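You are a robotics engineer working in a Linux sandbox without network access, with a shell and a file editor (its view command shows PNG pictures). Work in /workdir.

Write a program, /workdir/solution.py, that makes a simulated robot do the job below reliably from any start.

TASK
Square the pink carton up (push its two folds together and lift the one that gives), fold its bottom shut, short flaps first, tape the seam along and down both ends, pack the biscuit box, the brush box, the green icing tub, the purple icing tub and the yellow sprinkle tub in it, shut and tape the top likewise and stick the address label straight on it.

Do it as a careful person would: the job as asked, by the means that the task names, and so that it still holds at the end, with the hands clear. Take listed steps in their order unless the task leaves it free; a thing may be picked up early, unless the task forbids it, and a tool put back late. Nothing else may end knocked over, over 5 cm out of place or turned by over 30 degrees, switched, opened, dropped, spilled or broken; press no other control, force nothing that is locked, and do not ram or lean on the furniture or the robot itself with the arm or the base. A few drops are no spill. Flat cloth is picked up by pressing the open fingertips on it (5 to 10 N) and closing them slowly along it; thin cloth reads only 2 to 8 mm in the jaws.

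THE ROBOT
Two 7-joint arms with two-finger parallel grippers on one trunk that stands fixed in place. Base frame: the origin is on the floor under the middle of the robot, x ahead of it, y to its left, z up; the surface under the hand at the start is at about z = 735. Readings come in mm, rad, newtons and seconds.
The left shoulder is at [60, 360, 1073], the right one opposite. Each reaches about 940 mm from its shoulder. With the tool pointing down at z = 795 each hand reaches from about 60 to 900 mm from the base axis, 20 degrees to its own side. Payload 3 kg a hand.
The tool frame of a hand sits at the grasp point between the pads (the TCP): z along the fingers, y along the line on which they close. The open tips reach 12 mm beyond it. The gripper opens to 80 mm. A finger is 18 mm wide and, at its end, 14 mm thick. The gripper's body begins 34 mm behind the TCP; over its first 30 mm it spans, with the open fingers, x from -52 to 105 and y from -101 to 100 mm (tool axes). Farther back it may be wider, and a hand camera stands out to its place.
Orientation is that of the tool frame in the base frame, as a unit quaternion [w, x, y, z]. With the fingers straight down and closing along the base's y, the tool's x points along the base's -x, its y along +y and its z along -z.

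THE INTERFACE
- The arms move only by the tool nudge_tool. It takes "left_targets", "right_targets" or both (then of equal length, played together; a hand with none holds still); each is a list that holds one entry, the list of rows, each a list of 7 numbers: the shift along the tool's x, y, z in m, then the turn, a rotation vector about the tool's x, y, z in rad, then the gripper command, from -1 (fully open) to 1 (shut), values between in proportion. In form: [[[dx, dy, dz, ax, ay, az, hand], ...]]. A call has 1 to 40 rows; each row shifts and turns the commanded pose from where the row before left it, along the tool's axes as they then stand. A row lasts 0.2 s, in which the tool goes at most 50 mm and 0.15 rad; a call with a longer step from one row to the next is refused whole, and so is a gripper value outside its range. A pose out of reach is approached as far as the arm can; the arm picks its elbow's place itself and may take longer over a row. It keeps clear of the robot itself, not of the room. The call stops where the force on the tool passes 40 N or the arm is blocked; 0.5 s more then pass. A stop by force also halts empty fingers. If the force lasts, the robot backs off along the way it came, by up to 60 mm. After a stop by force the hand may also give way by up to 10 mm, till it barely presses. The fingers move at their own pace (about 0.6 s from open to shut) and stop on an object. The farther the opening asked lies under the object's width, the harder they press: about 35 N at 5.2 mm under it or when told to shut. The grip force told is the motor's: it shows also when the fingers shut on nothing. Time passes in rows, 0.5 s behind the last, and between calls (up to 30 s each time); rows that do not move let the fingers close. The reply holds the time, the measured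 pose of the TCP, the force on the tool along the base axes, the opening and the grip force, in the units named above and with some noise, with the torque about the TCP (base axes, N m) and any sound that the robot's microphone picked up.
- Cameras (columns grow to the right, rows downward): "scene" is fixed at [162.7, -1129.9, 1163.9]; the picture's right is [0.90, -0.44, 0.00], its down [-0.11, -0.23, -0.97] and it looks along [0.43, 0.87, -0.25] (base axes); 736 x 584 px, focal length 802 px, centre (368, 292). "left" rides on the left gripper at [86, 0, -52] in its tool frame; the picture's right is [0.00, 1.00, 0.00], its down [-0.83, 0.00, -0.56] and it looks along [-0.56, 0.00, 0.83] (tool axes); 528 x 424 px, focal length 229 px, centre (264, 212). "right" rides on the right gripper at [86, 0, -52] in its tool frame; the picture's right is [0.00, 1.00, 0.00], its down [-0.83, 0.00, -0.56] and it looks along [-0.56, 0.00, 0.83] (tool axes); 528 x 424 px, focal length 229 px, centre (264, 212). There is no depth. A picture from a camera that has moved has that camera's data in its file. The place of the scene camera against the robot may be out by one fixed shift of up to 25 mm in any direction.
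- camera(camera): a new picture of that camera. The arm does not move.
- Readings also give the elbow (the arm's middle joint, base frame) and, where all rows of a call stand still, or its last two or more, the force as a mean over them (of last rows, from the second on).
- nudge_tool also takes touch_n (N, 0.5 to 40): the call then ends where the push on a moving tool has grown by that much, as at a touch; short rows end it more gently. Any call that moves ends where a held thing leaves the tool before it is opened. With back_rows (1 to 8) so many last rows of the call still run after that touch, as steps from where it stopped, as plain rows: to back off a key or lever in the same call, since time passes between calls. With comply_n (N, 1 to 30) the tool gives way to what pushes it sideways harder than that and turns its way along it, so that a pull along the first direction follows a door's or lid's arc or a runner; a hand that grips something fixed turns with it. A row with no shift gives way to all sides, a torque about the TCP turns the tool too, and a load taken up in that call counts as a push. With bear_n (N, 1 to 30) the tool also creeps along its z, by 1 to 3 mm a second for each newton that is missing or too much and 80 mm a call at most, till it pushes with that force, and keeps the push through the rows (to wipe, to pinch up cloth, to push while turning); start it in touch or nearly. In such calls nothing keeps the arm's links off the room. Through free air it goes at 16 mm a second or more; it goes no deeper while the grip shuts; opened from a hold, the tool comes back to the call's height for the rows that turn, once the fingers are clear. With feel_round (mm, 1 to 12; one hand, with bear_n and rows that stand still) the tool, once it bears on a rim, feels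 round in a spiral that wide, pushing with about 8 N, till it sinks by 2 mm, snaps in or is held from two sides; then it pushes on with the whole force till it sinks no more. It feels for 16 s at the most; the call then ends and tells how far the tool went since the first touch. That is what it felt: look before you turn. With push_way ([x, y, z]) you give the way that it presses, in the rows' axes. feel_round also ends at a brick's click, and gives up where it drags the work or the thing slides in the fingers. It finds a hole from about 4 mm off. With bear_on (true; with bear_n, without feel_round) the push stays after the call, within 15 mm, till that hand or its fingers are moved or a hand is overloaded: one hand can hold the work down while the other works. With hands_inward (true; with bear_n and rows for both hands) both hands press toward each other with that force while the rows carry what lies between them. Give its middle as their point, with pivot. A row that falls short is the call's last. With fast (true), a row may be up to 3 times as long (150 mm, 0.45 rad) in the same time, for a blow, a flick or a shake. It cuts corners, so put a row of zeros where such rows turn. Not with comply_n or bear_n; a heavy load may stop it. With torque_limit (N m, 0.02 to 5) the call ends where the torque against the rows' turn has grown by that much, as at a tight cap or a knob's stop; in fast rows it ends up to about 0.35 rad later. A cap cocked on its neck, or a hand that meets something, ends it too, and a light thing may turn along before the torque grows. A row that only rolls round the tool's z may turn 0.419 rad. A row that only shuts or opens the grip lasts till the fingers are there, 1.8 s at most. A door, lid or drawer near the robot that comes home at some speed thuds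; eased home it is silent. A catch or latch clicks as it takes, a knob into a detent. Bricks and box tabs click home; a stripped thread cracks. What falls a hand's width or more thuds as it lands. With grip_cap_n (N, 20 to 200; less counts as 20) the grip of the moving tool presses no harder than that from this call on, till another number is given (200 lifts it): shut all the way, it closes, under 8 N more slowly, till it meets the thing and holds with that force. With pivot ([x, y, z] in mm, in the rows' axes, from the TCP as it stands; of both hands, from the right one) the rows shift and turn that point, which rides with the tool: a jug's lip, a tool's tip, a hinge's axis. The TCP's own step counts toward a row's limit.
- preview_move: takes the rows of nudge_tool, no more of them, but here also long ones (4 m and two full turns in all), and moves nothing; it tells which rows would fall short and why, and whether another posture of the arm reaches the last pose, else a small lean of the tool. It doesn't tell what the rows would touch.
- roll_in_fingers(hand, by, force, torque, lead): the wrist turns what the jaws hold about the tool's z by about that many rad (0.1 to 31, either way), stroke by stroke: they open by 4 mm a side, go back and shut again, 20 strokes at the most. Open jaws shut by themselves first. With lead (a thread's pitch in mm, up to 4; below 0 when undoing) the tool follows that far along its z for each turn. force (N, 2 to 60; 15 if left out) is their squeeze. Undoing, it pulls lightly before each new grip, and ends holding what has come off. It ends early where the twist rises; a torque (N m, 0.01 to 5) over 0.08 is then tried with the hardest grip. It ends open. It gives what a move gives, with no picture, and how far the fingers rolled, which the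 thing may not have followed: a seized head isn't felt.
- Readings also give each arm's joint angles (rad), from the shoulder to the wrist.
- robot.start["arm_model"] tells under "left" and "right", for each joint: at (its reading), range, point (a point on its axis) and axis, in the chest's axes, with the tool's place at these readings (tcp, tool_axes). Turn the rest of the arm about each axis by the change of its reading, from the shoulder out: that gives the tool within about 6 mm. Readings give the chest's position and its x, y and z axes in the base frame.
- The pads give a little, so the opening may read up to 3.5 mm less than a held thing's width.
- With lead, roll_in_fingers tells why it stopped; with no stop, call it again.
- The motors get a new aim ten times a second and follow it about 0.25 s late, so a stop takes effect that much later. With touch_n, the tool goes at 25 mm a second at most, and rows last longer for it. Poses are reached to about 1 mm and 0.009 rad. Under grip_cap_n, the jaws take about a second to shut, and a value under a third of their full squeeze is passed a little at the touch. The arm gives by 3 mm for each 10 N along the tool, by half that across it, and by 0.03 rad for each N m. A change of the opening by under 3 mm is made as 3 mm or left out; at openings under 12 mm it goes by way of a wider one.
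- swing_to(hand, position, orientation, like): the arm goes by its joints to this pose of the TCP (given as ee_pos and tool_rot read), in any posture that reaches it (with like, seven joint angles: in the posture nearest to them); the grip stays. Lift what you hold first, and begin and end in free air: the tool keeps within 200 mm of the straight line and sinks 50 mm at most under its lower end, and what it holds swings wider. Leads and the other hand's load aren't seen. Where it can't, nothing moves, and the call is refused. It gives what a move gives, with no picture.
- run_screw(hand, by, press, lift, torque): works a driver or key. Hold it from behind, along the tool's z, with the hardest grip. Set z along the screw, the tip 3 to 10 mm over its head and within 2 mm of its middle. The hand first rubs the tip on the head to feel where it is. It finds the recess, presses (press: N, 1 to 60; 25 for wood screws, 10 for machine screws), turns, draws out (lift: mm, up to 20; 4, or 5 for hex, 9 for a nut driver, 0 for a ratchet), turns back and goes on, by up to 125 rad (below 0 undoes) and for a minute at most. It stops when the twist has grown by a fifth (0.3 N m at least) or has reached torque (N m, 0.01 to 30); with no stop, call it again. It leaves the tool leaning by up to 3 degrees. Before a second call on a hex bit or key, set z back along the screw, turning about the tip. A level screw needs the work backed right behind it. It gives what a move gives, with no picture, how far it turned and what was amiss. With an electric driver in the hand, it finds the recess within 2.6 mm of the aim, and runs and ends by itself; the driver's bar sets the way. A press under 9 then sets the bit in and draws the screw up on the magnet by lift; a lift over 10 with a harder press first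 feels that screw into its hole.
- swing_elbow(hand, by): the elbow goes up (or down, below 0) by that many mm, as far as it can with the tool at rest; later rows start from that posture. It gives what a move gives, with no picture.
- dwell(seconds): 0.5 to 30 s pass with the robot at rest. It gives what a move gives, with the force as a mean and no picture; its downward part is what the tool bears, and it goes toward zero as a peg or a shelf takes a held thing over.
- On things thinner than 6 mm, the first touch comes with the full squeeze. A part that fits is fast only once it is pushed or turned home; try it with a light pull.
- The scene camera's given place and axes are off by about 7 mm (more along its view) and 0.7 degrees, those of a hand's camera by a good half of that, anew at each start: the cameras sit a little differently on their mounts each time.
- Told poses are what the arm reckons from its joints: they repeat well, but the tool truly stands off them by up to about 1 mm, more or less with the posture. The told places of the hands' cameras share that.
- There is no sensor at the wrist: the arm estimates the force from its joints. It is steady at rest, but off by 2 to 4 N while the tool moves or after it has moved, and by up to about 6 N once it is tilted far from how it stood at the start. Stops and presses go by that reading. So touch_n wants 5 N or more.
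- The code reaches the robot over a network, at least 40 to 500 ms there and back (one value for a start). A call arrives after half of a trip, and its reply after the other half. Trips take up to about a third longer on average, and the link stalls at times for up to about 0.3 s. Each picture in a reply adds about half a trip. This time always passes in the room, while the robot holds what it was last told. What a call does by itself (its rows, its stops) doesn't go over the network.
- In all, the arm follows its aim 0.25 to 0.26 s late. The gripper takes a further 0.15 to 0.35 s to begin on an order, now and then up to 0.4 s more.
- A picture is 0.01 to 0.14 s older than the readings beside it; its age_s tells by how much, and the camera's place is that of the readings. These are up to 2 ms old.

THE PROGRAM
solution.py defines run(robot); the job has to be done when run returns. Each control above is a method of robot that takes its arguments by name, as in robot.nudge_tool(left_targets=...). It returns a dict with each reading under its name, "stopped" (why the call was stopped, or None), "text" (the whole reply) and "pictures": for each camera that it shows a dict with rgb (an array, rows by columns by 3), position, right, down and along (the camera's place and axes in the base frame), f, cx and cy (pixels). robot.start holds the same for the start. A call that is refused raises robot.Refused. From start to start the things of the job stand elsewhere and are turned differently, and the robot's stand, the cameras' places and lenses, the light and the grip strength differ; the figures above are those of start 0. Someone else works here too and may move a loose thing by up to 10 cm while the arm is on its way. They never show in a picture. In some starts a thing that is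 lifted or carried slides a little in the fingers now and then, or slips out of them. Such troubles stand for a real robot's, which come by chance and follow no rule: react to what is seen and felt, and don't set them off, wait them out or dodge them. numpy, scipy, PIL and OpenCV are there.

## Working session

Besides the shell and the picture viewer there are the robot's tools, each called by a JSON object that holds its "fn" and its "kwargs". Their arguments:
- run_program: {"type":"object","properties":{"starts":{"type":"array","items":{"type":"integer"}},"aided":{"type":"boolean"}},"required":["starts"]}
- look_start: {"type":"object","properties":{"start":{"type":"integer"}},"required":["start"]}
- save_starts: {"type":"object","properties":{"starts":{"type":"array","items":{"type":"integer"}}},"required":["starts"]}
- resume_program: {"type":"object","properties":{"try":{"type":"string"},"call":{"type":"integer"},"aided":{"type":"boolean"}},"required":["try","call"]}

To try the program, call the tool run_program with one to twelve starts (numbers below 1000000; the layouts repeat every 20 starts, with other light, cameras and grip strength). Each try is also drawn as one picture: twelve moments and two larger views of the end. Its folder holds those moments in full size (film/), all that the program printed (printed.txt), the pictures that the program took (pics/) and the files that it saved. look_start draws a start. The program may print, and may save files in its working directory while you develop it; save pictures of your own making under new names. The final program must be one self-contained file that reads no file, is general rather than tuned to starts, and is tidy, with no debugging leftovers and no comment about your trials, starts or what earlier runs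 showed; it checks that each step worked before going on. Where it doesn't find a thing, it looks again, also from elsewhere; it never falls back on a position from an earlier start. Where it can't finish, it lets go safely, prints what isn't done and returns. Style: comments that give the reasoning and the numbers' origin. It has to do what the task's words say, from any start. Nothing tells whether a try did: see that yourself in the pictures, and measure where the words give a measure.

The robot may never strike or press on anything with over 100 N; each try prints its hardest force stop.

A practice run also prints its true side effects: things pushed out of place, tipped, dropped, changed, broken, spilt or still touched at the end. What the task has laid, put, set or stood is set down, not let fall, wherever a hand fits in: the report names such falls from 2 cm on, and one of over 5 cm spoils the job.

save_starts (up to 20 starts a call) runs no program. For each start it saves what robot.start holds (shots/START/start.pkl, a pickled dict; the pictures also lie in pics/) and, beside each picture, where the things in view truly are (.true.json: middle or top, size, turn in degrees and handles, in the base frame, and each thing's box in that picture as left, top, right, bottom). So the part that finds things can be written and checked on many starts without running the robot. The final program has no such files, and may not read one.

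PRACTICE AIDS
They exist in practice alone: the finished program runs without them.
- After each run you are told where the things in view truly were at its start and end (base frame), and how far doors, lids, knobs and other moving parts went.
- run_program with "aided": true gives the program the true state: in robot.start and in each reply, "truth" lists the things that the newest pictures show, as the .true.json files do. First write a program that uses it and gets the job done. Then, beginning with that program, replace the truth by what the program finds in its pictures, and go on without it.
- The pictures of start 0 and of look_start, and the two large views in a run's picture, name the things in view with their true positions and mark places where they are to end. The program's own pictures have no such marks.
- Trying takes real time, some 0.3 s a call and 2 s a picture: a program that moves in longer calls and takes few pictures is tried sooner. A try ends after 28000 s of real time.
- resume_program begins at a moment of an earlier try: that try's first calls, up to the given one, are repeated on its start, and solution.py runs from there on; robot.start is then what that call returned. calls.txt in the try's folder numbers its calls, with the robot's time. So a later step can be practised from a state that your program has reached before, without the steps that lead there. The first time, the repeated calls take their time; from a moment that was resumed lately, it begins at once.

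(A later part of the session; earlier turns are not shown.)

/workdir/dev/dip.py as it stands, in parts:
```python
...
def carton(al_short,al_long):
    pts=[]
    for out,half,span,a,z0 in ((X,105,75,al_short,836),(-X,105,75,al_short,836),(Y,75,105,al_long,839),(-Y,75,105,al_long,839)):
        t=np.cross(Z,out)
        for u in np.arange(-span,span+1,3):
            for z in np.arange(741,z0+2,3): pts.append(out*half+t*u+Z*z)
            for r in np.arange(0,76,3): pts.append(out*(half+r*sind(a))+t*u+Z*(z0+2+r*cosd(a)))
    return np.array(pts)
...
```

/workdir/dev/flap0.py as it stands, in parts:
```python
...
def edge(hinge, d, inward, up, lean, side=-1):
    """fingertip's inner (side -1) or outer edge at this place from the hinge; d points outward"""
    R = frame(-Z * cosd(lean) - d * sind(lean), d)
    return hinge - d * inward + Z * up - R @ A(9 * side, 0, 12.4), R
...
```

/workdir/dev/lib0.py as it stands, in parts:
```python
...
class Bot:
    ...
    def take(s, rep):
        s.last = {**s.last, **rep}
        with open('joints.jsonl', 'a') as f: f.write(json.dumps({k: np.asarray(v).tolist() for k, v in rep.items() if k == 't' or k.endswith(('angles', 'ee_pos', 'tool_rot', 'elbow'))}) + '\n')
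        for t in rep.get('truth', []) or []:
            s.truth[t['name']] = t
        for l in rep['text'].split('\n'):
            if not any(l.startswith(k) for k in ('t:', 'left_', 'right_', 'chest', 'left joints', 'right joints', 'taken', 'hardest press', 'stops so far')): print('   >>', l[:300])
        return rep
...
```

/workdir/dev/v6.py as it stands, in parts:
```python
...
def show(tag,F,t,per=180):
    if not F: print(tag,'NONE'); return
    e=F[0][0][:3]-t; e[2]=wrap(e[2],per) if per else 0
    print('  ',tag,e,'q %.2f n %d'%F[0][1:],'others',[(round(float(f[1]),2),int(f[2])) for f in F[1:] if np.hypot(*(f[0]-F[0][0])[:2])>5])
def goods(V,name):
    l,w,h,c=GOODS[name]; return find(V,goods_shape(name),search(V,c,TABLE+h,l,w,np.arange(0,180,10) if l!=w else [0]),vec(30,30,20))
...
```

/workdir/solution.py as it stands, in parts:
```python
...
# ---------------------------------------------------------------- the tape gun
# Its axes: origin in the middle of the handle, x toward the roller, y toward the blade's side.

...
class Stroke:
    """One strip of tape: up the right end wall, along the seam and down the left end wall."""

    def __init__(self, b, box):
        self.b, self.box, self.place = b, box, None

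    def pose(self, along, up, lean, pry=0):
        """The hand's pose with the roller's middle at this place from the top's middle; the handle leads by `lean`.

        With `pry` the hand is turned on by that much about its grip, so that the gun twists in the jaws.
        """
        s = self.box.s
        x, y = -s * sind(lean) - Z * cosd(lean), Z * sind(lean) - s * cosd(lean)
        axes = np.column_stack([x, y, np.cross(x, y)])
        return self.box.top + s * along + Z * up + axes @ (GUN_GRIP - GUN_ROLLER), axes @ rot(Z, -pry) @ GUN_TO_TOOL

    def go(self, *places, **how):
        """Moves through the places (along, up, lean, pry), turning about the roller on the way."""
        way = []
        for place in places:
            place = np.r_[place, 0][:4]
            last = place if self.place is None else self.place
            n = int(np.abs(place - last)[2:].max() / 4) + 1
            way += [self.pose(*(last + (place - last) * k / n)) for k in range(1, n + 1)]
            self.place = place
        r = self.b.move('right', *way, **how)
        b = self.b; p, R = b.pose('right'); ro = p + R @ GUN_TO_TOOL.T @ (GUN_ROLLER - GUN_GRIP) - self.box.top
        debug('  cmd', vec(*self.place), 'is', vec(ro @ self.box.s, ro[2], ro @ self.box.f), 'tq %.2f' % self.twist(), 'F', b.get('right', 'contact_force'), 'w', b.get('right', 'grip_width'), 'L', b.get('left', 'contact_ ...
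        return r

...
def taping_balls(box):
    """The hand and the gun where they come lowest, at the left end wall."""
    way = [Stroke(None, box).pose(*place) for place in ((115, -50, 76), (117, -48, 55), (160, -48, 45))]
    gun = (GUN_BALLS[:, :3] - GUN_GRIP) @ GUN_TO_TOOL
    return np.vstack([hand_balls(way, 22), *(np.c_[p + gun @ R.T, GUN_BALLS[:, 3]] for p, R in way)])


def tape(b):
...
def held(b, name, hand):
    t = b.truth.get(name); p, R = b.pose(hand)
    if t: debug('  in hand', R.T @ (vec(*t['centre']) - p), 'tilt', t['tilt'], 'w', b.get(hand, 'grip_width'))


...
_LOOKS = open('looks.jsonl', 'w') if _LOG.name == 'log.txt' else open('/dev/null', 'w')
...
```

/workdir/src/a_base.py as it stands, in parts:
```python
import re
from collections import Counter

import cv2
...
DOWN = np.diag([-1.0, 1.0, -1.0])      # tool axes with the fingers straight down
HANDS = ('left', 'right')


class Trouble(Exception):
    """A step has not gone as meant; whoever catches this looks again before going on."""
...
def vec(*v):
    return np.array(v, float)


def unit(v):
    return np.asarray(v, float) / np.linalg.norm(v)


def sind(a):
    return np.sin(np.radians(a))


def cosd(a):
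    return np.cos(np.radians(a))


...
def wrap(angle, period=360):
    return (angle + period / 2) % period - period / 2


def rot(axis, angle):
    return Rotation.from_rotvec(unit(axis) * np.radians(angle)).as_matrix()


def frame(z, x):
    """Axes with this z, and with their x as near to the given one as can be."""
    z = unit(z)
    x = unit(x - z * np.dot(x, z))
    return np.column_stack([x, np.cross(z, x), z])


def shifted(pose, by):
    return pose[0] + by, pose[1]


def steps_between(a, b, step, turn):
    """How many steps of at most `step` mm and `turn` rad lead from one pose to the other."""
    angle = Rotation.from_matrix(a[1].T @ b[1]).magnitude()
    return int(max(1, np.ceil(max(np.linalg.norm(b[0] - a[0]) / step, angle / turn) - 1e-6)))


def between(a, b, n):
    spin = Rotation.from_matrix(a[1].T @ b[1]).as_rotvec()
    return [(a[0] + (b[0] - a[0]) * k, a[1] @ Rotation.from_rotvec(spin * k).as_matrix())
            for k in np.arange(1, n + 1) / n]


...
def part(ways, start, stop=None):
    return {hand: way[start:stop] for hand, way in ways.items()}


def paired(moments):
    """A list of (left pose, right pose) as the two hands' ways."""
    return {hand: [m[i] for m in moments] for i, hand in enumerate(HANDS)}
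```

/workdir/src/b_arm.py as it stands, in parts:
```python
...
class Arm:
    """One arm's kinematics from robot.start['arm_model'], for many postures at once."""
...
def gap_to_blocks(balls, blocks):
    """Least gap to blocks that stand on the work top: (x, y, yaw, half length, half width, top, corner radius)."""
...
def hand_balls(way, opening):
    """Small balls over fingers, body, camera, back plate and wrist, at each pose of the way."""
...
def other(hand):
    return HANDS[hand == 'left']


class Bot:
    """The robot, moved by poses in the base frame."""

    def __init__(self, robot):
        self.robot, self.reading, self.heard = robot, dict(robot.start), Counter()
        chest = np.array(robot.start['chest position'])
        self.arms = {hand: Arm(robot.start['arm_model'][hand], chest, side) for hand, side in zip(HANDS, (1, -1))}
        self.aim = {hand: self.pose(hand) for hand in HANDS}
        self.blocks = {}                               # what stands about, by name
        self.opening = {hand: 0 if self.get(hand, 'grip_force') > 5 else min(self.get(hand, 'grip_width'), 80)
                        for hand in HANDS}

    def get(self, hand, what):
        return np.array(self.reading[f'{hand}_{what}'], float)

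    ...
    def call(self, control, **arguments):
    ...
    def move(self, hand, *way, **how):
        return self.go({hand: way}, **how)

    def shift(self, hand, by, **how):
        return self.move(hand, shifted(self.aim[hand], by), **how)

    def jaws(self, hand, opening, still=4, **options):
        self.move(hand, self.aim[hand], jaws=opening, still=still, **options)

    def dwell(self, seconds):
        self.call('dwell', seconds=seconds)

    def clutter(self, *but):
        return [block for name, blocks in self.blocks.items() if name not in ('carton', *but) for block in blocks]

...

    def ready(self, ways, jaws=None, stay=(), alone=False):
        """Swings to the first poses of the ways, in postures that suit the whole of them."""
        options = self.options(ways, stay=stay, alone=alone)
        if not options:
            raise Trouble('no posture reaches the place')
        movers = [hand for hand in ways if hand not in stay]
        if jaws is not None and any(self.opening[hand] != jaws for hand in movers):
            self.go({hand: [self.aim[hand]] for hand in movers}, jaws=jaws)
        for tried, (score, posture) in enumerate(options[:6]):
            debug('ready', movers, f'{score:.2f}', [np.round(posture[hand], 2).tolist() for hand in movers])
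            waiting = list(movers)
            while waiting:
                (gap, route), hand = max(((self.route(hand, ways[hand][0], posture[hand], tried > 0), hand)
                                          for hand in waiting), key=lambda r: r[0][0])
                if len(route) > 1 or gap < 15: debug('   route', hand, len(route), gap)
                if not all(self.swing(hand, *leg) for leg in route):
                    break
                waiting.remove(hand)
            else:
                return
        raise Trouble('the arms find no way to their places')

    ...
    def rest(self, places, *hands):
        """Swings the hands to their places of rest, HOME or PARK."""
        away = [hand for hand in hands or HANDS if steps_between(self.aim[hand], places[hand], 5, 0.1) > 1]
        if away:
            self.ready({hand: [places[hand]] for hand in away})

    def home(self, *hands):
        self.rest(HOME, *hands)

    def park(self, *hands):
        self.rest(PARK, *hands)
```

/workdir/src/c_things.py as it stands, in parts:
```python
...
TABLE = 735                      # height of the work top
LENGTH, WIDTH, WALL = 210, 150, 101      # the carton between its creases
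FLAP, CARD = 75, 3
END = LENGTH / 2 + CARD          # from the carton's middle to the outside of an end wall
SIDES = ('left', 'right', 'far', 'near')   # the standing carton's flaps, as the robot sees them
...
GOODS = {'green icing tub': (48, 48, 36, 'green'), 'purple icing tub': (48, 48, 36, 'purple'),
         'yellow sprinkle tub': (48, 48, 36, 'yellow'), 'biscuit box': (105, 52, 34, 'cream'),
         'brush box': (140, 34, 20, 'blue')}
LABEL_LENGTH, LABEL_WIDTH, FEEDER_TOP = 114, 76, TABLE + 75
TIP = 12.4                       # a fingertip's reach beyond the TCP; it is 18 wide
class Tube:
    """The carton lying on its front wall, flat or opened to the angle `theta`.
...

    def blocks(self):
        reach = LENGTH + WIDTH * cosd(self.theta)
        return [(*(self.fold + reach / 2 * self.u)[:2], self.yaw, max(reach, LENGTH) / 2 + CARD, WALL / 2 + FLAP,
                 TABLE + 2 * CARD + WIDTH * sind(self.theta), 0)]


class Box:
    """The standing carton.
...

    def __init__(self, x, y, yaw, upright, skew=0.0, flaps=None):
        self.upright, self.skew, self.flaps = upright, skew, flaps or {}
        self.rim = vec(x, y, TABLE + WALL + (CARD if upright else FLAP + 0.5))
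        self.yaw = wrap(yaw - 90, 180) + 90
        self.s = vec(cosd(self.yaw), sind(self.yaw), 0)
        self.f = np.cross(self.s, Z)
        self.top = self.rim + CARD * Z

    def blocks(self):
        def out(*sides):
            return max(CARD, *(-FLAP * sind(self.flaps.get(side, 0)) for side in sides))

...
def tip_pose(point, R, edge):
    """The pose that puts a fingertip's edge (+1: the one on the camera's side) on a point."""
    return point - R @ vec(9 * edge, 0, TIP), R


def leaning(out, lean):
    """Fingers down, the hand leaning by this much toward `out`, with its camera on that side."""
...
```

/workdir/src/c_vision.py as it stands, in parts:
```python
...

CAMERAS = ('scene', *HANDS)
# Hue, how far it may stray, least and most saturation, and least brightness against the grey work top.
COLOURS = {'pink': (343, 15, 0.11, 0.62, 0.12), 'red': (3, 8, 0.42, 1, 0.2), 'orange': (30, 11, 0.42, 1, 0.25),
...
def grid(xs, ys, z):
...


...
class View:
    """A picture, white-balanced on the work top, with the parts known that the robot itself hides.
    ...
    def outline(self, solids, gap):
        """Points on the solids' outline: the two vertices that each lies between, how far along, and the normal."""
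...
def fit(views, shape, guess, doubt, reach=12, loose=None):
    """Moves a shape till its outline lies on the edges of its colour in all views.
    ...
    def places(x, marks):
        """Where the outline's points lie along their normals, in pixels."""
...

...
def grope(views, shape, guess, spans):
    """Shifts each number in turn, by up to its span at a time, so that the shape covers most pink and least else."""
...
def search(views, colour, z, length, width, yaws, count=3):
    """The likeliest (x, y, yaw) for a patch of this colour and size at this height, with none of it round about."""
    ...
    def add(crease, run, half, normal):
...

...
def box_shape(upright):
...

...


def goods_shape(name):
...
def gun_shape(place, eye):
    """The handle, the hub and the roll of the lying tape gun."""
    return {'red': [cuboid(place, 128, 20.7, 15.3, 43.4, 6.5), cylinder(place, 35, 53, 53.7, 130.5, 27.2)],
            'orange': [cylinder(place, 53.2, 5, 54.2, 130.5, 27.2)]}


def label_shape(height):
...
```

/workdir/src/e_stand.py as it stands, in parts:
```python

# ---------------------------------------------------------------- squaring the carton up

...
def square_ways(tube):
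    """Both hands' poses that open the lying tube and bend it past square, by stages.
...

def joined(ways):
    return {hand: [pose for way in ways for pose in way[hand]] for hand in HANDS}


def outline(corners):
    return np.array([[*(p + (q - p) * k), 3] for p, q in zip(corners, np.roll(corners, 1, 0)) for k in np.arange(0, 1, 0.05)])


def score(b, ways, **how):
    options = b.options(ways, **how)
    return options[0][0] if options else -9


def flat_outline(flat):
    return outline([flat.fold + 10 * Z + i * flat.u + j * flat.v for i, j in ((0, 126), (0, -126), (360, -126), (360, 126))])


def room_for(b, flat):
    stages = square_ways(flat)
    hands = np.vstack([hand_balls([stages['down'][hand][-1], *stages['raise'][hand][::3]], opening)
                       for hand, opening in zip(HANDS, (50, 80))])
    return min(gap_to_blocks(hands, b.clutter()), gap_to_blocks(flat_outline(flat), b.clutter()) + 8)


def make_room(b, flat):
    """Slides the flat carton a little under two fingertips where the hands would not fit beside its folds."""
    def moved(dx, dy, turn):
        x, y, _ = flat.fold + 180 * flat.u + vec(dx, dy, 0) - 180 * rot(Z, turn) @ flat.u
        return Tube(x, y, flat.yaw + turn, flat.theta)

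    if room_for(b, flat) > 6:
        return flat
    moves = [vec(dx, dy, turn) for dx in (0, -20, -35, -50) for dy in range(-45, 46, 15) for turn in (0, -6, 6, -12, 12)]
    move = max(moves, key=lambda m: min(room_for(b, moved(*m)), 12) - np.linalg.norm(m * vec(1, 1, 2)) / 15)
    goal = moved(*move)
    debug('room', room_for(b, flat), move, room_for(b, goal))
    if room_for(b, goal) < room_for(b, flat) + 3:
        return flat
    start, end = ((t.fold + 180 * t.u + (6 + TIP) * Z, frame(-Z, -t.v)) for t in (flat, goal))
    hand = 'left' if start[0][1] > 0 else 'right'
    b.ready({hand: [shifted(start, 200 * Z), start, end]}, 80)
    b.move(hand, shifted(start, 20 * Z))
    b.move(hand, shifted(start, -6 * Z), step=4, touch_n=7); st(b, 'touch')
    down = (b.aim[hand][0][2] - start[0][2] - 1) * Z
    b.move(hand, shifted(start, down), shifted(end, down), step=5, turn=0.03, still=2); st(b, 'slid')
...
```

```bash
cd /workdir; rm -rf .git; mv src/d_truth.py dev/old/; python3 - <<'E'
s=open('src/a_base.py').read()
s=s.replace("from collections import Counter\n","from collections import Counter, namedtuple\nfrom functools import partial\n")
s=s.replace('''def steps_between(''','''def slid(pose, slide):
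    """The pose for a hand whose load has slid between the pads: along the tool's x and z, and about its y."""
    return pose[0] + pose[1] @ vec(slide[0], 0, slide[1]), pose[1] @ rot(Y, slide[2])


def steps_between(''')
s=s.replace('''def paired(moments):''','''def joined(stages):
    return {hand: [pose for ways in stages.values() for pose in ways[hand]] for hand in HANDS}


def paired(moments):''')
open('src/a_base.py','w').write(s)

s=open('src/b_arm.py').read()
s=s.replace("""            debug('ready', movers, f'{score:.2f}', [np.round(posture[hand], 2).tolist() for hand in movers])
""","").replace("""                if len(route) > 1 or gap < 15: debug('   route', hand, len(route), gap)
""","")
s=s.replace("""        for tried, (score, posture) in enumerate(options[:6]):""","""        for tried, (_, posture) in enumerate(options[:6]):""")
s=s.replace("""                (gap, route), hand = max(""","""                (_, route), hand = max(""").replace("""                                          for hand in waiting), key=lambda r: r[0][0])""","""                                        for hand in waiting), key=lambda r: r[0][0])""")
s=s.replace('''    """The robot, moved by poses in the base frame."""
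''','''    """The robot, moved by poses in the base frame, and what it knows of the work."""
''')
a=s.index("        self.blocks = {} "); b=s.index("    def get(self")
s=s[:a]+'''        self.opening = {hand: 80 for hand in HANDS}
        self.mounts, self.casts, self.lessons = {camera: np.zeros(6) for camera in CAMERAS}, {}, 0
        self.tube = self.box = self.edge = None        # the carton lying or standing; the work top's near edge
        self.places, self.blocks = {}, {}              # what stands about, by name: (x, y, yaw) and the room it takes
        self.held, self.packed = {}, []                # a Hold by hand; the goods in the carton

'''+s[b:]
s=s.replace('''HOME = {'left\'''','''Hold = namedtuple('Hold', 'name place grip')       # a thing, where it stood, and the hand's pose that took it there
HOME = {'left\'''')
s=s.replace('''    def dwell(self, seconds):''','''    def take(self, hand, name, width, balls):
        """Shuts the jaws on a thing; lets go again unless they read about its width. `balls` wrap it, in tool axes."""
        opening = self.opening[hand]
        self.jaws(hand, 0)
        if not self.grips(hand, width):
            self.jaws(hand, opening)
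            raise Trouble(f'the {name} is not between the fingers')
        self.held[hand], self.arms[hand].load = Hold(name, self.places[name], self.aim[hand]), balls
        del self.blocks[name]

    def grips(self, hand, width):
        return -5 < self.get(hand, 'grip_width') - width < 3           # the pads give by up to 3.5 mm

    def let_go(self, hand, opening):
        self.jaws(hand, opening)
        self.held.pop(hand, None)
        self.arms[hand].load = np.zeros((0, 4))

    def dwell(self, seconds):''')
s=s.replace('''    def ready(self, ways''','''    def score(self, ways, **how):
        options = self.options(ways, **how)
        return options[0][0] if options else -9

    def ready(self, ways''')
s=s.replace("HANDS = ('left', 'right')\n","")
open('src/b_arm.py','w').write(s)
s=open('src/a_base.py').read()
s=s.replace("HANDS = ('left', 'right')\n","HANDS = ('left', 'right')\nCAMERAS = ('scene', *HANDS)\n"); open('src/a_base.py','w').write(s)
s=open('src/c_vision.py').read()
s=s.replace("CAMERAS = ('scene', *HANDS)\n",""); open('src/c_vision.py','w').write(s)

s=open('src/c_things.py').read()
s=s.replace('''    def blocks(self):
        reach =''','''    def numbers(self):
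        return vec(*self.fold[:2], self.yaw, self.theta)

    def blocks(self):
        reach =''')
s=s.replace("skew=0.0, flaps=None):\n        self.upright, self.skew, self.flaps = upright, skew, flaps or {}","skew=0.0, flaps=(0, 0, 0, 0)):\n        self.upright, self.skew, self.flaps = upright, skew, dict(zip(SIDES, flaps))")
s=s.replace('''    def blocks(self):
        def out''','''    def numbers(self):
        return vec(*self.rim[:2], self.yaw, self.skew, *self.flaps.values())

    def foot(self, height):
        return vec(*self.rim[:2], TABLE + height)

    def blocks(self):
        def out''')
s=s.replace("self.flaps.get(side, 0)","self.flaps[side]")
open('src/c_things.py','w').write(s)
E
cat > src/d_eyes.py <<'E'


# ---------------------------------------------------------------- finding things

# How far the cameras may sit off their told places (mm, degrees), as the maker gives it.
MOUNT_DOUBT = {'scene': vec(12, 12, 12, 0.7, 0.7, 0.7), **dict.fromkeys(HANDS, vec(3, 3, 3, 0.35, 0.35, 0.35))}
FINGER_BALLS = ((6, 5, 11), (8, -5, 12), (13, -15, 13), (20, -25, 14), (26, -33, 14))      # outward, z, radius


def look(b, *cameras, loads=True):
    """New views; the arms are blanked out in them, and with `loads` what the hands hold."""
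    views = []
    for camera in cameras or CAMERAS:
        picture, balls = b.call('camera', camera=camera)['pictures'][camera], []
        for hand, arm in b.arms.items():
            (p, R), half = b.pose(hand), b.get(hand, 'grip_width') / 2
            balls += [[*(p + R @ vec(0, side * (half + y), z)), r] for side in (1, -1) for y, z, r in FINGER_BALLS]
            whole, body = arm.balls(b.get(hand, 'joint angles')), 7 + len(Arm.HAND)
            balls += [*whole[:7], *whole[9:body]] * (hand != camera) + [*whole[body:]] * loads
        views.append(View(camera, picture, b.mounts[camera], np.array(balls), b.casts.get(camera)))
        b.casts[camera] = views[-1].cast
    return views


def best_fit(views, shape, guesses, doubt, least):
    """The numbers that explain most of the outline, from the guesses in turn; None if under `least` of it is met."""
    best, most = None, 0
    for guess in guesses:
        numbers, share, count = fit(views, shape, guess, doubt, 20)
        if share > least and count > 15 and share ** 2 * count > most:
            best, most = numbers, share ** 2 * count
            if share > 0.75:
                break
    return best


def find_carton(b, views):
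    """Fits the carton, lying or standing, beginning with how it is thought to be. Returns False if it is not seen."""
    if b.box:
        shape, guess = box_shape(b.box.upright), b.box.numbers()
        free = guess[4:] < 85                          # shut flaps do not show in the outline
        doubt, spans = np.r_[30, 30, 10, 1.5, np.where(free, 15, 0.1)], np.r_[75, 75, 15, 0, 60 * free]
    else:
        shape, guess = tube_shape, b.tube and b.tube.numbers()
        doubt, spans = vec(30, 30, 10, 20), vec(75, 75, 15, 45)

    def guesses():
        if guess is not None:
            yield guess
            yield grope(views, shape, guess, spans * (np.arange(len(spans)) < 3))
            yield grope(views, shape, guess, spans)
        if not b.box:
            for x, y, yaw in search(views, 'pink', TABLE + 6, LENGTH + WIDTH, WALL + 2 * FLAP, np.arange(-180, 0, 5), 1):
                yield vec(x - 180 * cosd(yaw), y - 180 * sind(yaw), yaw, 2)

    # Before the cameras' mounts are known, the views disagree by several pixels.
    numbers = best_fit(views, shape, guesses(), doubt, 0.5 if b.lessons else 0.25)
    if numbers is None:
        return False
    if 0 < b.lessons < 7 and len(views) == 3 and (b.box or numbers[3] > 80):
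        # The opened carton has depth, so the first looks at it tell more of the mounts than the flat one did.
        numbers = fit(views, shape, numbers, doubt, 7, {camera: 0.3 * MOUNT_DOUBT[camera] for camera in CAMERAS})[0]
        b.lessons += 1
    if b.box:
        b.box = Box(*numbers[:3], b.box.upright, numbers[3], numbers[4:])
    else:
        b.tube = Tube(*numbers[:3], max(numbers[3], 2))
    b.blocks['carton'] = (b.box or b.tube).blocks()
    return True


def see_carton(b, *cameras):
    """The carton as it is now. Where it is not as it was thought to be, it may still be moving: then look once more."""
    for _ in range(4):
        before = (b.box or b.tube).numbers()
        if not find_carton(b, look(b, *cameras)):
            raise Trouble('the carton is not seen')
        if np.hypot(*((b.box or b.tube).numbers() - before)[:2]) < 10:
            break
    return b.box or b.tube


def sought(name):
    """A loose thing's shape, then the colour, height, length and width of the patch by which it is first found."""
    if name == 'tape gun':
        return gun_shape, 'red', TABLE + 43, 128, 24
    if name == 'label':
        return label_shape(FEEDER_TOP), 'white', FEEDER_TOP, LABEL_LENGTH, LABEL_WIDTH
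    length, width, height, colour = GOODS[name]
    return goods_shape(name), colour, TABLE + height, length, width


def note(b, name, place):
    def block(ahead, aside, *size):
        return *(place[:2] + rot(Z, place[2])[:2, :2] @ vec(ahead, aside)), place[2], *size

    b.places[name] = place
    if name == 'tape gun':                             # handle, roll and head
        b.blocks[name] = [block(10, 0, 70, 14, TABLE + 45, 5), block(133, 27, 53, 53, TABLE + 58, 53),
                          block(215, -15, 33, 30, TABLE + 58, 10)]
    elif name == 'label':                              # with its feeder
        b.blocks[name] = [block(14, 0, 71, 60, FEEDER_TOP, 0)]
    else:
        length, width, height, _ = GOODS[name]
        b.blocks[name] = [block(0, 0, length / 2, width / 2, TABLE + height, width / 2 * (length == width))]


def find(b, name, views):
    """Fits a loose thing, where it was or else wherever its colour shows. Gun and label point away from the robot."""
    shape, colour, height, length, width = sought(name)

    def guesses():
        if name in b.places:
            yield b.places[name]
        yield from search(views, colour, height, length, width, np.arange(-90, 90, 8) if length > width else [0])

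    # Pale patches abound, so they have to fit better.
    place = best_fit(views, shape, guesses(), vec(30, 30, 20), 0.62 if colour in ('cream', 'white') else 0.45)
    if place is not None:
        note(b, name, place)
    return place is not None


def close_in(b, hand, name, way_for):
    """Comes down by all but the last pose of the thing's way, looking from each. Returns the way as it is then."""
    for stage in range(len(way_for(b.places[name])) - 1):
        for _ in range(3):
            before = b.places[name]
            b.move(hand, way_for(before)[stage], step=30)
            if not find(b, name, look(b, hand)):
                raise Trouble(f'the {name} is not seen')
            off = np.hypot(*(b.places[name] - before)[:2])
            if off > 20:
                raise Trouble(f'the {name} has been moved')
            if off < 6:
                break
    return way_for(b.places[name])


def see_held(b, hand, *cameras):
    """How far the held thing has slid between the pads, as `slid` takes it."""
    name, place, grip = b.held[hand]
    views, (p, R) = look(b, *cameras, loads=False), b.pose(hand)

    def shape(slide, eye):
        q, Q = slid(grip, slide)
        return {colour: [(solid - q) @ Q @ R.T + p for solid in solids]
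                for colour, solids in sought(name)[0](place, eye).items()}

    slide = best_fit(views, shape, [np.zeros(3), vec(0, 0, 8), vec(0, 0, -8)], vec(5, 3, 5), 0.45)
    return np.zeros(3) if slide is None else slide


def viewpoints(b):
    """Both hands' poses for looking the work over; the first two are turned so that errors of the mounts show."""
    x, y = b.blocks['carton'][0][:2] if 'carton' in b.blocks else (HOME['left'][0][0], 0)
    lift = 0 if b.lessons == 0 else 70
    for ahead, aside, z, turn in ((-20, 190, 1040, 70), (90, 190, 1010, -35), (130, 250, 1100, 0), (-60, 380, 1100, 30)):
        yield {hand: [(vec(np.clip(x + ahead, 430, 730), np.clip(y + side * aside, -430, 400), z + lift),
                       rot(Z, -side * turn) @ DOWN)] for hand, side in zip(HANDS, (1, -1))}


def learn_mounts(b, views):
    """Finds how the cameras really sit, from the one flat carton that all the views have to agree on."""
    numbers, share, _ = fit(views, tube_shape, b.tube.numbers() * vec(1, 1, 1, 0) + vec(0, 0, 0, 2), vec(30, 30, 10, 0.01),
                            20, MOUNT_DOUBT)
    if share < 0.72:
        b.mounts = {camera: np.zeros(6) for camera in CAMERAS}
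        raise Trouble('the pictures of the carton do not agree')
    b.tube, b.lessons = Tube(*numbers), 1
    b.edge = (b.tube.fold + 180 * b.tube.u)[0] - 150       # the work top reaches at least as near as the flat carton


def survey(b):
    """Finds the carton and all that stands about it, from as many places as that takes."""
    b.home()
    views = look(b)
    missing = ['carton', *(name for name in (*GOODS, 'tape gun', 'label') if name not in b.packed)]
    if find_carton(b, views):
        missing.remove('carton')
    for k, ways in enumerate([*viewpoints(b), None]):
        if b.lessons or k >= 2:
            if 'carton' in missing and find_carton(b, views):
                missing.remove('carton')
            if not b.lessons and 'carton' not in missing:
                learn_mounts(b, views)
            missing = [name for name in missing if name == 'carton' or not find(b, name, views)]
        if not missing or not ways:
            break
        b.ready(ways)
        views += look(b, *HANDS)
    # A thing that is only hidden now is looked at anyway before it is taken.
    if unseen := [name for name in missing if name not in b.places]:
        raise Trouble('not found: ' + ', '.join(unseen))
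E
python3 - <<'E'
s=open('/workdir/src/e_stand.py').read()
a=s.index("def joined(ways)"); 
s=s[:a]+'''def outline(corners):
    """Small balls along the sides of a polygon."""
    return np.array([[*(p + (q - p) * k), 3] for p, q in zip(corners, np.roll(corners, 1, 0)) for k in np.arange(0, 1, 0.05)])


def room_for(b, flat):
    """The least gap that the squaring hands, and the flat carton itself, leave to the things about."""
    stages = square_ways(flat)
    hands = np.vstack([hand_balls([stages['down'][hand][-1], *stages['raise'][hand][::3]], opening)
                       for hand, opening in zip(HANDS, (50, 80))])
    card = outline([flat.fold + 10 * Z + i * flat.u + j * flat.v for i, j in ((0, 126), (0, -126), (360, -126), (360, 126))])
    return min(gap_to_blocks(hands, b.clutter()), gap_to_blocks(card, b.clutter()) + 8)


def make_room(b, flat):
    """Slides the flat carton a little under two fingertips where the hands would not fit beside its folds."""
    def moved(dx, dy, turn):
        x, y, _ = flat.fold + 180 * flat.u + vec(dx, dy, 0) - 180 * rot(Z, turn) @ flat.u
        return Tube(x, y, flat.yaw + turn, flat.theta)

    if room_for(b, flat) > 6:
        return
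    moves = [vec(dx, dy, turn) for dx in (0, -20, -35, -50) for dy in range(-45, 46, 15) for turn in (0, -6, 6, -12, 12)]
    goal = moved(*max(moves, key=lambda m: min(room_for(b, moved(*m)), 12) - np.linalg.norm(m * vec(1, 1, 2)) / 15))
    if room_for(b, goal) < room_for(b, flat) + 3:
        return
    start, end = ((tube.fold + 180 * tube.u + (6 + TIP) * Z, frame(-Z, -tube.v)) for tube in (flat, goal))
    hand = 'left' if start[0][1] > 0 else 'right'
    b.ready({hand: [shifted(start, 200 * Z), start, end]}, 80)
    b.move(hand, shifted(start, 20 * Z))
    b.move(hand, shifted(start, -6 * Z), step=4, touch_n=7)
    down = (b.aim[hand][0][2] - start[0][2] - 1) * Z
    b.move(hand, shifted(start, down), shifted(end, down), step=5, turn=0.03, still=2)
    b.tube = goal
    b.move(hand, shifted(end, 200 * Z))
    b.home()
    see_carton(b)


def open_tube(b):
    if b.tube.theta < 8:
        make_room(b, b.tube)
    b.jaws('left', 50, still=0)
    b.jaws('right', 80, still=0)
    b.ready(joined(square_ways(b.tube)))
    for stage in (1, 2):
        before, tube = b.tube, see_carton(b)
        if np.linalg.norm(tube.fold - before.fold) > 20:
            raise Trouble('the carton has been moved')
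        stages = square_ways(tube)
        b.go(part(stages['down'], 1, stage + 1), step=40 / stage ** 2)
    b.tube = Tube(*(tube.fold + 80 * cosd(tube.theta) * tube.u)[:2], tube.yaw, 89)
    for name, step in (('raise', 6), ('leave', 30), ('bend', 8), ('ease', 10), ('away', 30)):
        b.go(stages[name], step=step, still=3)
        if name == 'bend':
            b.dwell(4)                                     # a crease takes its set only with time


def square_up(b):
    if b.tube.theta < 83 or b.tube.theta > 95:
        open_tube(b)
    if not 83 <= see_carton(b).theta <= 95:
        raise Trouble('the carton does not stay square')
'''
open('/workdir/src/e_stand.py','w').write(s)
E
cat > src/f_flaps.py <<'E'


# ---------------------------------------------------------------- folding flaps
# Card springs back by some 50 degrees at a flap's crease, so each flap is bent that far past where it is to stay.

def on_flap(crease, out, angle, radius, lean, edge=-1, off=0):
    """A fingertip's edge on a flap that is folded in by `angle`, `radius` from its crease and `off` above it."""
    point = crease - out * (radius * sind(angle) - off * cosd(angle)) + Z * (radius * cosd(angle) + off * sind(angle))
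    return tip_pose(point, leaning(out, lean), edge)


def raising(crease, out, lean, angle):
    """The side of the fingers meets the edge of a flap that stands at `angle` and brings it upright."""
    def at(a, off):
        return tip_pose(crease - out * (FLAP * sind(a) - off) + Z * (FLAP * cosd(a) - 12), leaning(out, lean), -1)

    return [at(angle, 16), *(at(a, 1) for a in np.linspace(angle, 0, 5)[:4])]


def from_above(hand, way, rise, out=np.zeros(3)):
    """The way with two poses put before it: one to swing to, clear of the other hand, and one right above it."""
    aside = Y * (60 if hand == 'left' else -60)
    return [shifted(way[0], Z * rise + out + aside), shifted(way[0], Z * rise), *way]


def long_sides(box):
    """Hand, flap, crease and way out for the long flaps.

    Each hand stands 38 mm to its own side, so that the arms pass each other. Its open fingers (47 mm to
    either side) still straddle the middle, so the two pushes do not spin the carton.
    """
    return [(hand, flap, box.rim + side * (WIDTH / 2 * box.f + 38 * box.s), side * box.f)
            for hand, flap, side in zip(HANDS, SIDES[2:], (1, -1))]


def short_sides(box):
    """The same for the short flaps, which hinge 3.5 mm lower."""
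    return [(hand, hand, box.rim + out * LENGTH / 2 - 3.5 * Z, out) for hand, out in zip(HANDS, (box.s, -box.s))]


def begin(b, ways_for, jaws):
    """Brings the hands to the flaps, after a last look from above them. Returns the ways for the carton as seen."""
    b.ready(ways_for(b.box), jaws)
    before = b.box
    if np.linalg.norm(see_carton(b).rim - before.rim) > 30:
        raise Trouble('the carton has been moved')
    ways = ways_for(b.box)
    b.go(part(ways, 1, 3), step=15)
    return ways


def splay(b, sides):
    """Bends two flaps out of the way. For packing they go farther, and are held there so that they stay low."""
    most, flaps = 118 if b.box.upright else 100, [flap for _, flap, _, _ in sides(b.box)]

    def ways_for(box):
        return {hand: from_above(hand, [on_flap(crease, out, a, 60, 12, 1) for a in
                                        (max(1.3 * box.flaps[flap], 0) + 8, *np.linspace(-10, -most, 10))], 60, 50 * out)
                for hand, flap, crease, out in sides(box)}

    if max(b.box.flaps[flap] for flap in flaps) < 65 - most:
        return
    ways = begin(b, ways_for, 80 if sides is long_sides else 0)
    b.box.flaps.update(dict.fromkeys(flaps, 49 - most))
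    b.go(part(ways, 3), step=10)
    if b.box.upright:
        b.dwell(3)
    b.go({hand: [*way[:5:-1], shifted(way[6], 130 * Z)] for hand, way in ways.items()}, step=20)
    box = see_carton(b)
    if max(box.flaps[flap] for flap in flaps) > 65 - most:
        raise Trouble('a flap does not stay out of the way')


def fold_short(b):
    def ways_for(box):
        ways = {}
        for hand, flap, crease, out in short_sides(box):
            way = raising(crease, out, 12, min(box.flaps[flap] - 4, 0))
            way += [on_flap(crease, out, a, r, 12, -1, 1) for a, r in ((0, 70), (15, 69), (30, 67), (45, 64), (60, 61), (77, 58))]
            # Past level, the tip's other edge takes over nearer the crease, and the hand comes upright to clear the rim.
            way += [on_flap(crease, out, a, r, lean, 1) for a, r, lean in
                    ((90, 40, 12), (105, 39, 10), (120, 39, 7), (132, 39, 4), (142, 40, 2), (151, 40, 0), (159, 39.5, 0))]
            ways[hand] = from_above(hand, way, 60)
        return ways

    ways = begin(b, ways_for, 50)
    b.go(part(ways, 3, 11), step=6)
    b.box.flaps.update({flap: max(b.box.flaps[flap], 45) for flap in HANDS})
    ways = ways_for(see_carton(b))                         # raising the flaps may have slid the light carton
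    b.box.flaps.update(dict.fromkeys(HANDS, 92))
    b.go(part(ways, 11), step=6)
    b.dwell(8)
    b.go({hand: [*way[-2:-8:-1], shifted(way[-7], 120 * Z)] for hand, way in ways.items()}, step=10)


def fold_long(b):
    """Presses the long flaps down on the short ones. They come up again to about 40 degrees till they are taped."""
    def ways_for(box):
        ways = {}
        for hand, flap, crease, out in long_sides(box):
            way = raising(crease, out, 0, min(box.flaps[flap] - 4, 0))
            way += [on_flap(crease, out, a, r, lean, -1, 2) for a, r, lean in
                    ((10, 56, 2), (20, 54, 5), (35, 50, 9), (50, 46, 13), (65, 42, 16), (74, 40, 16))]
            ways[hand] = from_above(hand, way + [on_flap(crease, out, 92, 25, 18, 1, 2)], 110)
        return ways

    ways = begin(b, ways_for, 80)
    b.go(part(ways, 3, 7), step=6)
    # The folds take a few newtons; much more means that a short flap stands proud and a long one jams on its edge.
    touched = b.go(part(ways, 7), step=5, touch_n=16)
    if touched and max(np.linalg.norm(b.aim[hand][0] - way[-1][0]) for hand, way in ways.items()) > 6:
        b.box.flaps.update(far=0, near=0)
        b.go({hand: [way[7], shifted(way[7], 120 * Z)] for hand, way in ways.items()}, step=10)
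        raise Trouble('a long flap jams on a short one')
    b.dwell(8)
    b.box.flaps.update(far=40, near=40)
    b.go({hand: [*way[12:9:-1], shifted(way[10], 120 * Z)] for hand, way in ways.items()}, step=10)


def folded(box):
    return min(box.flaps['left'], box.flaps['right']) > 80 and min(box.flaps['far'], box.flaps['near']) > 24


def shut(b):
    if folded(b.box):
        return
    splay(b, long_sides)                                   # upright, they would stand in the way of the hands' bodies
    fold_short(b)
    fold_long(b)
    b.home()
    if not folded(see_carton(b)):
        raise Trouble('the flaps do not stay folded')


def open_out(b):
    splay(b, long_sides)
    splay(b, short_sides)
E
cat > src/g_carry.py <<'E'


# ---------------------------------------------------------------- moving the carton

def footprint(box):
    return outline([box.foot(15) + END * i * box.s + 78 * j * box.f for i, j in ((1, 1), (1, -1), (-1, -1), (-1, 1))])


def work_place(b, upright):
    """Square to the robot, near where both arms work best, with room for the hands in all that is still to come."""
    peeling = hand_balls(peel_way(b.places['label'])[1:3], 50)

    def merit(box):
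        hands = clasp(box.foot(76), 90, 0, 14)
        if not upright:
            hands += clasp(box.top - 75 * Z, 90, 180, 14) + clasp(box.foot(146) + 37 * box.f, 90, 30, 14)
        room = min(gap_to_blocks(footprint(box), b.clutter()) - 10, gap_to_blocks(hand_balls(hands, 80), b.clutter()),
                   gap_to_blocks(taping_balls(box), b.blocks['label']), gap_to_blocks(peeling, box.blocks()) if upright else 15)
        return min(room, 15) - np.hypot(box.rim[0] - 510, 1.5 * (box.rim[1] + 45)) / 15

    return max((Box(x, y, 90, upright, 0, [90] * 4) for x in range(440, 640, 10) for y in range(-95, 6, 10) if x > b.edge + 80),
               key=merit)


def clasp(middle, yaw, roll, gap, pitch=7):
    """Both hands with their fingertips flat on the end walls, `gap` off them; at roll 0 the cameras are up.

    Only the tips' flat ends have grip on card, so the hands slope by no more than 7 degrees while they hold.
    """
    s, pitch = vec(cosd(yaw), sind(yaw), 0), pitch * cosd(roll)
    poses = []
    for out in (s, -s):
        up = rot(s, roll) @ Z
        R = frame(-out * cosd(pitch) - up * sind(pitch), up)
        poses.append((middle + out * (END + gap + 9 * sind(abs(pitch))) - R[:, 2] * TIP, R))
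    return poses


def roll_ways(start, end):
    """Clasps the carton, lifts it, rolls it and sets it down; start and end are (middle, yaw, roll) of the clasp."""
    def at(place, rise, gap, pitch=7):
        return clasp(place[0] + rise * Z, *place[1:], gap, pitch)

    # 5 mm of overlap a side presses with some 15 N; at 965 mm the corners swing clear of the goods.
    rolling = [[a + (b - a) * k for a, b in zip(start, end)] for k in np.linspace(0, 1, 11)]
    stages = {'near': [at(start, 190, 50, 25), at(start, 0, 14)], 'press': [at(start, 0, -5), at(start, 15, -5)],
              'roll': [at(place, 965 - place[0][2], -5) for place in rolling] + [at(end, 12, -5)],
              'set': [at(end, 0, -5), at(end, 0, 14)], 'away': [at(end, 210, 50, 25)]}
    return {name: paired(moments) for name, moments in stages.items()}


def roll_carton(b, choices_for, goal, opening):
    """Takes the carton to the goal by the best of the ways that `choices_for` makes for it as it is seen."""
    def merit(stages):
        room = min(gap_to_blocks(hand_balls(way, opening), b.clutter()) for way in joined(stages).values())
        return min(b.score(joined(stages)), 0.2) + min(room, 20) / 100

    choices = choices_for(b.box or b.tube)
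    best = max(range(len(choices)), key=lambda k: merit(choices[k]))
    b.ready(joined(choices[best]), opening)
    stages = choices_for(see_carton(b))[best]
    b.go(stages['near'], step=30, turn=0.12)
    b.go(stages['press'], step=5)
    try:
        b.go(stages['roll'], step=25, turn=0.12)
    except Trouble:                                        # it is not left in the air: back the way it came
        ways = joined(stages)
        reached = min(range(2, 16), key=lambda k: steps_between(b.aim['left'], ways['left'][k], 1, 0.005))
        b.go({hand: way[max(reached - 1, 2):0:-1] for hand, way in ways.items()}, step=10, turn=0.08)
        raise
    b.box = Box(*goal.numbers()[:3], goal.upright)
    b.go(stages['set'], step=4)
    b.go(stages['away'], step=35, turn=0.12)
    see_carton(b)


def upend(b):
    """Stands the squared tube bottom up.

    The clasp is 115 mm high and 20 mm toward the bottom flaps, which keeps the hands above the goods at both ends.
    """
    def choices_for(tube):
        start = tube.fold + (LENGTH / 2 + 112 * cosd(tube.theta)) * tube.u - 20 * tube.v + 115 * Z
        end = goal.foot(FLAP + WALL / 2 + 21) + 37 * goal.f
        return [roll_ways((start, tube.yaw + 180, roll), (end, goal.yaw, roll + 90)) for roll in (-90, -60, -30, -135, -180)]

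    if not b.box:
        goal = work_place(b, False)
        roll_carton(b, choices_for, goal, 20)


def turn_over(b):
    def choices_for(box):
        return [roll_ways((box.top - 75 * Z, box.yaw, -180), (goal.foot(76), goal.yaw, 0))]

    if not b.box.upright:
        goal = work_place(b, True)
        roll_carton(b, choices_for, goal, 80)


def shove(b, goal):
    """Slides the open carton to the goal, with two fingers against a wall from inside; they also square it to the robot."""
    for axis, half in (('f', WIDTH / 2), ('s', LENGTH / 2)):
        def to_go(box):
            return (goal.rim - box.rim) @ getattr(box, axis) * getattr(box, axis)

        def way_for(box):
            out = unit(to_go(box))
            R = frame(-Z, -rot(Z, goal.yaw - box.yaw) @ out)
            start = box.rim - 11 * Z + (half - 9) * out
            end = start + to_go(box) - 8 * out
            return [(p, R) for p in (start - 12 * out + 120 * Z, start - 12 * out, end + 8 * out, end, end + 120 * Z)]

        if np.linalg.norm(to_go(b.box)) > 12:
            hand = max(HANDS, key=lambda hand: b.score({hand: way_for(b.box)}, alone=True))
            b.park(other(hand))
            b.ready({hand: way_for(b.box)}, 80)
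            way = way_for(see_carton(b))
            b.move(hand, *way[:2], step=20)
            b.box.rim = b.box.rim + to_go(b.box)
            b.move(hand, *way[2:4], step=8)
            b.move(hand, way[4])
            see_carton(b)
E
cat > src/h_tape.py <<'E'


# ---------------------------------------------------------------- taping
# The gun's axes: origin in the middle of the handle, x toward the roller, y toward the blade's side.

GUN_GRIP, GUN_ROLLER, HANDLE_WIDTH = vec(55, 0, 0), vec(235.7, -30.1, 0), 22
GUN_TO_TOOL = rot(Y, -17) @ DOWN       # held near the roll, to spare the grip; the lean keeps the hand's body off it
GUN_BALLS = np.array([[*((vec(x, y, 0) - GUN_GRIP) @ GUN_TO_TOOL), r]
                      for x, y, r in ((-45, 0, 22), (-5, 0, 22), (133, 27, 58), (215, -15, 40))])
NEAR, TOP, FAR = 4, 10, 76             # how far the handle leads on the right end wall, the top and the left end wall


def gun_way(place):
    axes = rot(Z, place[2])
    pose = vec(*place[:2], TABLE + 29) + axes @ GUN_GRIP, axes @ GUN_TO_TOOL
    return [shifted(pose, Z * rise) for rise in (250, 120, 55, 0)]


def take_gun(b):
    b.ready({'right': gun_way(b.places['tape gun'])}, 50)
    way = close_in(b, 'right', 'tape gun', lambda place: gun_way(place)[1:])
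    b.move('right', way[1], shifted(way[2], 30 * Z), step=15)
    if b.move('right', way[2], step=5, still=2, touch_n=10):
        raise Trouble('the fingers meet something beside the handle')
    b.take('right', 'tape gun', HANDLE_WIDTH, GUN_BALLS)
    b.shift('right', 20 * Z, step=4)
    b.shift('right', 230 * Z, step=25)


def gun_slide(b):
    if not b.grips('right', HANDLE_WIDTH):
        b.let_go('right', 50)
        raise Trouble('the tape gun has slipped out of the hand')
    return see_held(b, 'right', 'scene', 'left')


def put_gun_back(b):
    place = b.held['right'].place
    b.ready({'right': gun_way(place)})
    slide = gun_slide(b)
    way = [slid(pose, slide) for pose in gun_way(place)]
    b.move('right', way[1], shifted(way[3], 30 * Z), step=20)
    b.move('right', shifted(way[3], 2 * Z), step=3, still=2, touch_n=12)
    b.let_go('right', 50)
    note(b, 'tape gun', place)
    b.move('right', way[1], step=10)
    b.move('right', way[0])


def rolling(box, along, up, lean, pry=0):
    """The hand's pose with the roller's middle at this place from the top's middle; the handle leads by `lean`.

    With `pry` the hand is turned on by that much about its grip. The gun then twists in the jaws, which makes a
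    soft spring: a straight push of the stiff arm would shove the light carton away.
    """
    x, y = -box.s * sind(lean) - Z * cosd(lean), Z * sind(lean) - box.s * cosd(lean)
    axes = np.column_stack([x, y, np.cross(x, y)])
    return box.top + box.s * along + Z * up + axes @ (GUN_GRIP - GUN_ROLLER), axes @ rot(Z, -pry) @ GUN_TO_TOOL


def taping_balls(box):
    """The hand and the gun where they come lowest, at the left end wall."""
    way = [rolling(box, *place) for place in ((115, -50, FAR), (117, -48, 55), (160, -48, 45))]
    return np.vstack([hand_balls(way, HANDLE_WIDTH), *(np.c_[p + GUN_BALLS[:, :3] @ R.T, GUN_BALLS[:, 3]] for p, R in way)])


class Strip:
    """One strip of tape: up the right end wall, along the seam and down the left end wall.

    The roller's radius is 13 mm, so it touches the top at up = 13 and the end walls at along = 121.
    Tape is heard to rip off the roll once it sticks, and to snap when the blade cuts it.
    """

    COURSE = ((-170, 130, 0), (-150, -50, NEAR), (-118, -50, NEAR, 6), (-118, -10, NEAR, 16), (-118, 20, NEAR),
              (-95, 20, TOP), (10, 13, TOP), (100, 13, TOP), (98, 15, FAR), (125, 0, FAR), (115, -50, FAR),
              (117, -48, 36), (160, -48, 45), (160, 45, 35))           # in the rough, for choosing postures

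    def __init__(self, b):
        self.b, self.slide, self.place = b, np.zeros(3), vec(*self.COURSE[0], 0)

    def course(self, start=0, stop=None):
        return [slid(rolling(self.b.box, *place), self.slide) for place in self.COURSE[start:stop]]

    def go(self, *places, **how):
        """Moves through the places (along, up, lean, pry), turning about the roller on the way."""
        way = []
        for place in places:
            place, last = np.r_[place, 0][:4], self.place
            n = int(np.abs(place - last)[2:].max() / 4) + 1
            way += [slid(rolling(self.b.box, *(last + (place - last) * k / n)), self.slide) for k in range(1, n + 1)]
            self.place = place
        self.b.move('right', *way, **how)

    def press(self, along, up, most):
        """Presses the roller on in steps of 1.5 mm till the tape takes."""
        self.b.heard.clear()
        for _ in range(int(most / 1.5)):
            self.go(self.place + 1.5 * vec(along, up, 0, 0), step=1.5, still=2)
            if self.b.heard['rip']:
                break

    def hold_flaps(self):
        """The left fingers straddle the seam and press both flaps down, with some 10 N, then lean out of the gun's way."""
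        def way_for(box):
            return [tip_pose(box.top + 82 * box.s + (up - 7) * Z, leaning(box.s, lean), 1)
                    for up, lean in ((180, 10), (90, 10), (60, 10), (2, 10), (0, 30), (0, 58))]

        b = self.b
        b.ready({'left': way_for(b.box) + way_for(b.box)[-1:] * 6, 'right': self.course(0, 1) * 6 + self.course(1, 7)},
                80, stay=('right',))
        way = way_for(see_carton(b, 'scene', 'left'))
        b.move('left', *way[1:3])
        b.move('left', way[3], step=4, still=2)
        b.box.flaps.update(far=90, near=90)
        b.move('left', *way[4:], turn=0.08)
        b.jaws('left', 56)

    def up_right_wall(self):
        self.go((-170, 130, 0), (-150, -50, NEAR), step=20)
        self.slide = gun_slide(self.b)
        self.go((-150, -50, NEAR), (-126, -50, NEAR), step=5, still=3)
        for pry in (1, 2, 3, 4, 6):
            self.go((-121, -50, NEAR, pry), step=3, turn=0.03, still=2)
        for up, pry in ((-40, 7), (-30, 8), (-20, 8.5), (-10, 9)):
            self.go((-121, up, NEAR, pry), step=3, still=2)
        self.go((-123, -10, NEAR), (-126, -8, NEAR), (-124, 20, NEAR), step=4, turn=0.08, still=3)

    def along_seam(self):
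        b = self.b
        find_carton(b, look(b, 'scene', 'left'))           # the roller may have pushed it along
        self.go((-100, 20, TOP), step=4, turn=0.08, still=3)
        self.press(0, -1, 12)
        level = self.place[1] - 1
        for along in (-70, -40, 10):
            self.go((along, level, TOP), step=5, still=3)
        b.shift('left', 30 * Z + 20 * b.box.s, step=5)     # by now the tape holds the flaps down
        b.shift('left', 100 * Z + 150 * b.box.s + 100 * X, step=30)
        b.park('left')
        for along in (50, 100):
            self.go((along, level, TOP), step=5, still=3)
        self.go((100, 22, TOP), (98, 24, FAR), step=14, still=3)

    def down_left_wall(self):
        """The left hand bears on the far flap meanwhile, so that the roller has something to press against."""
        b = self.b
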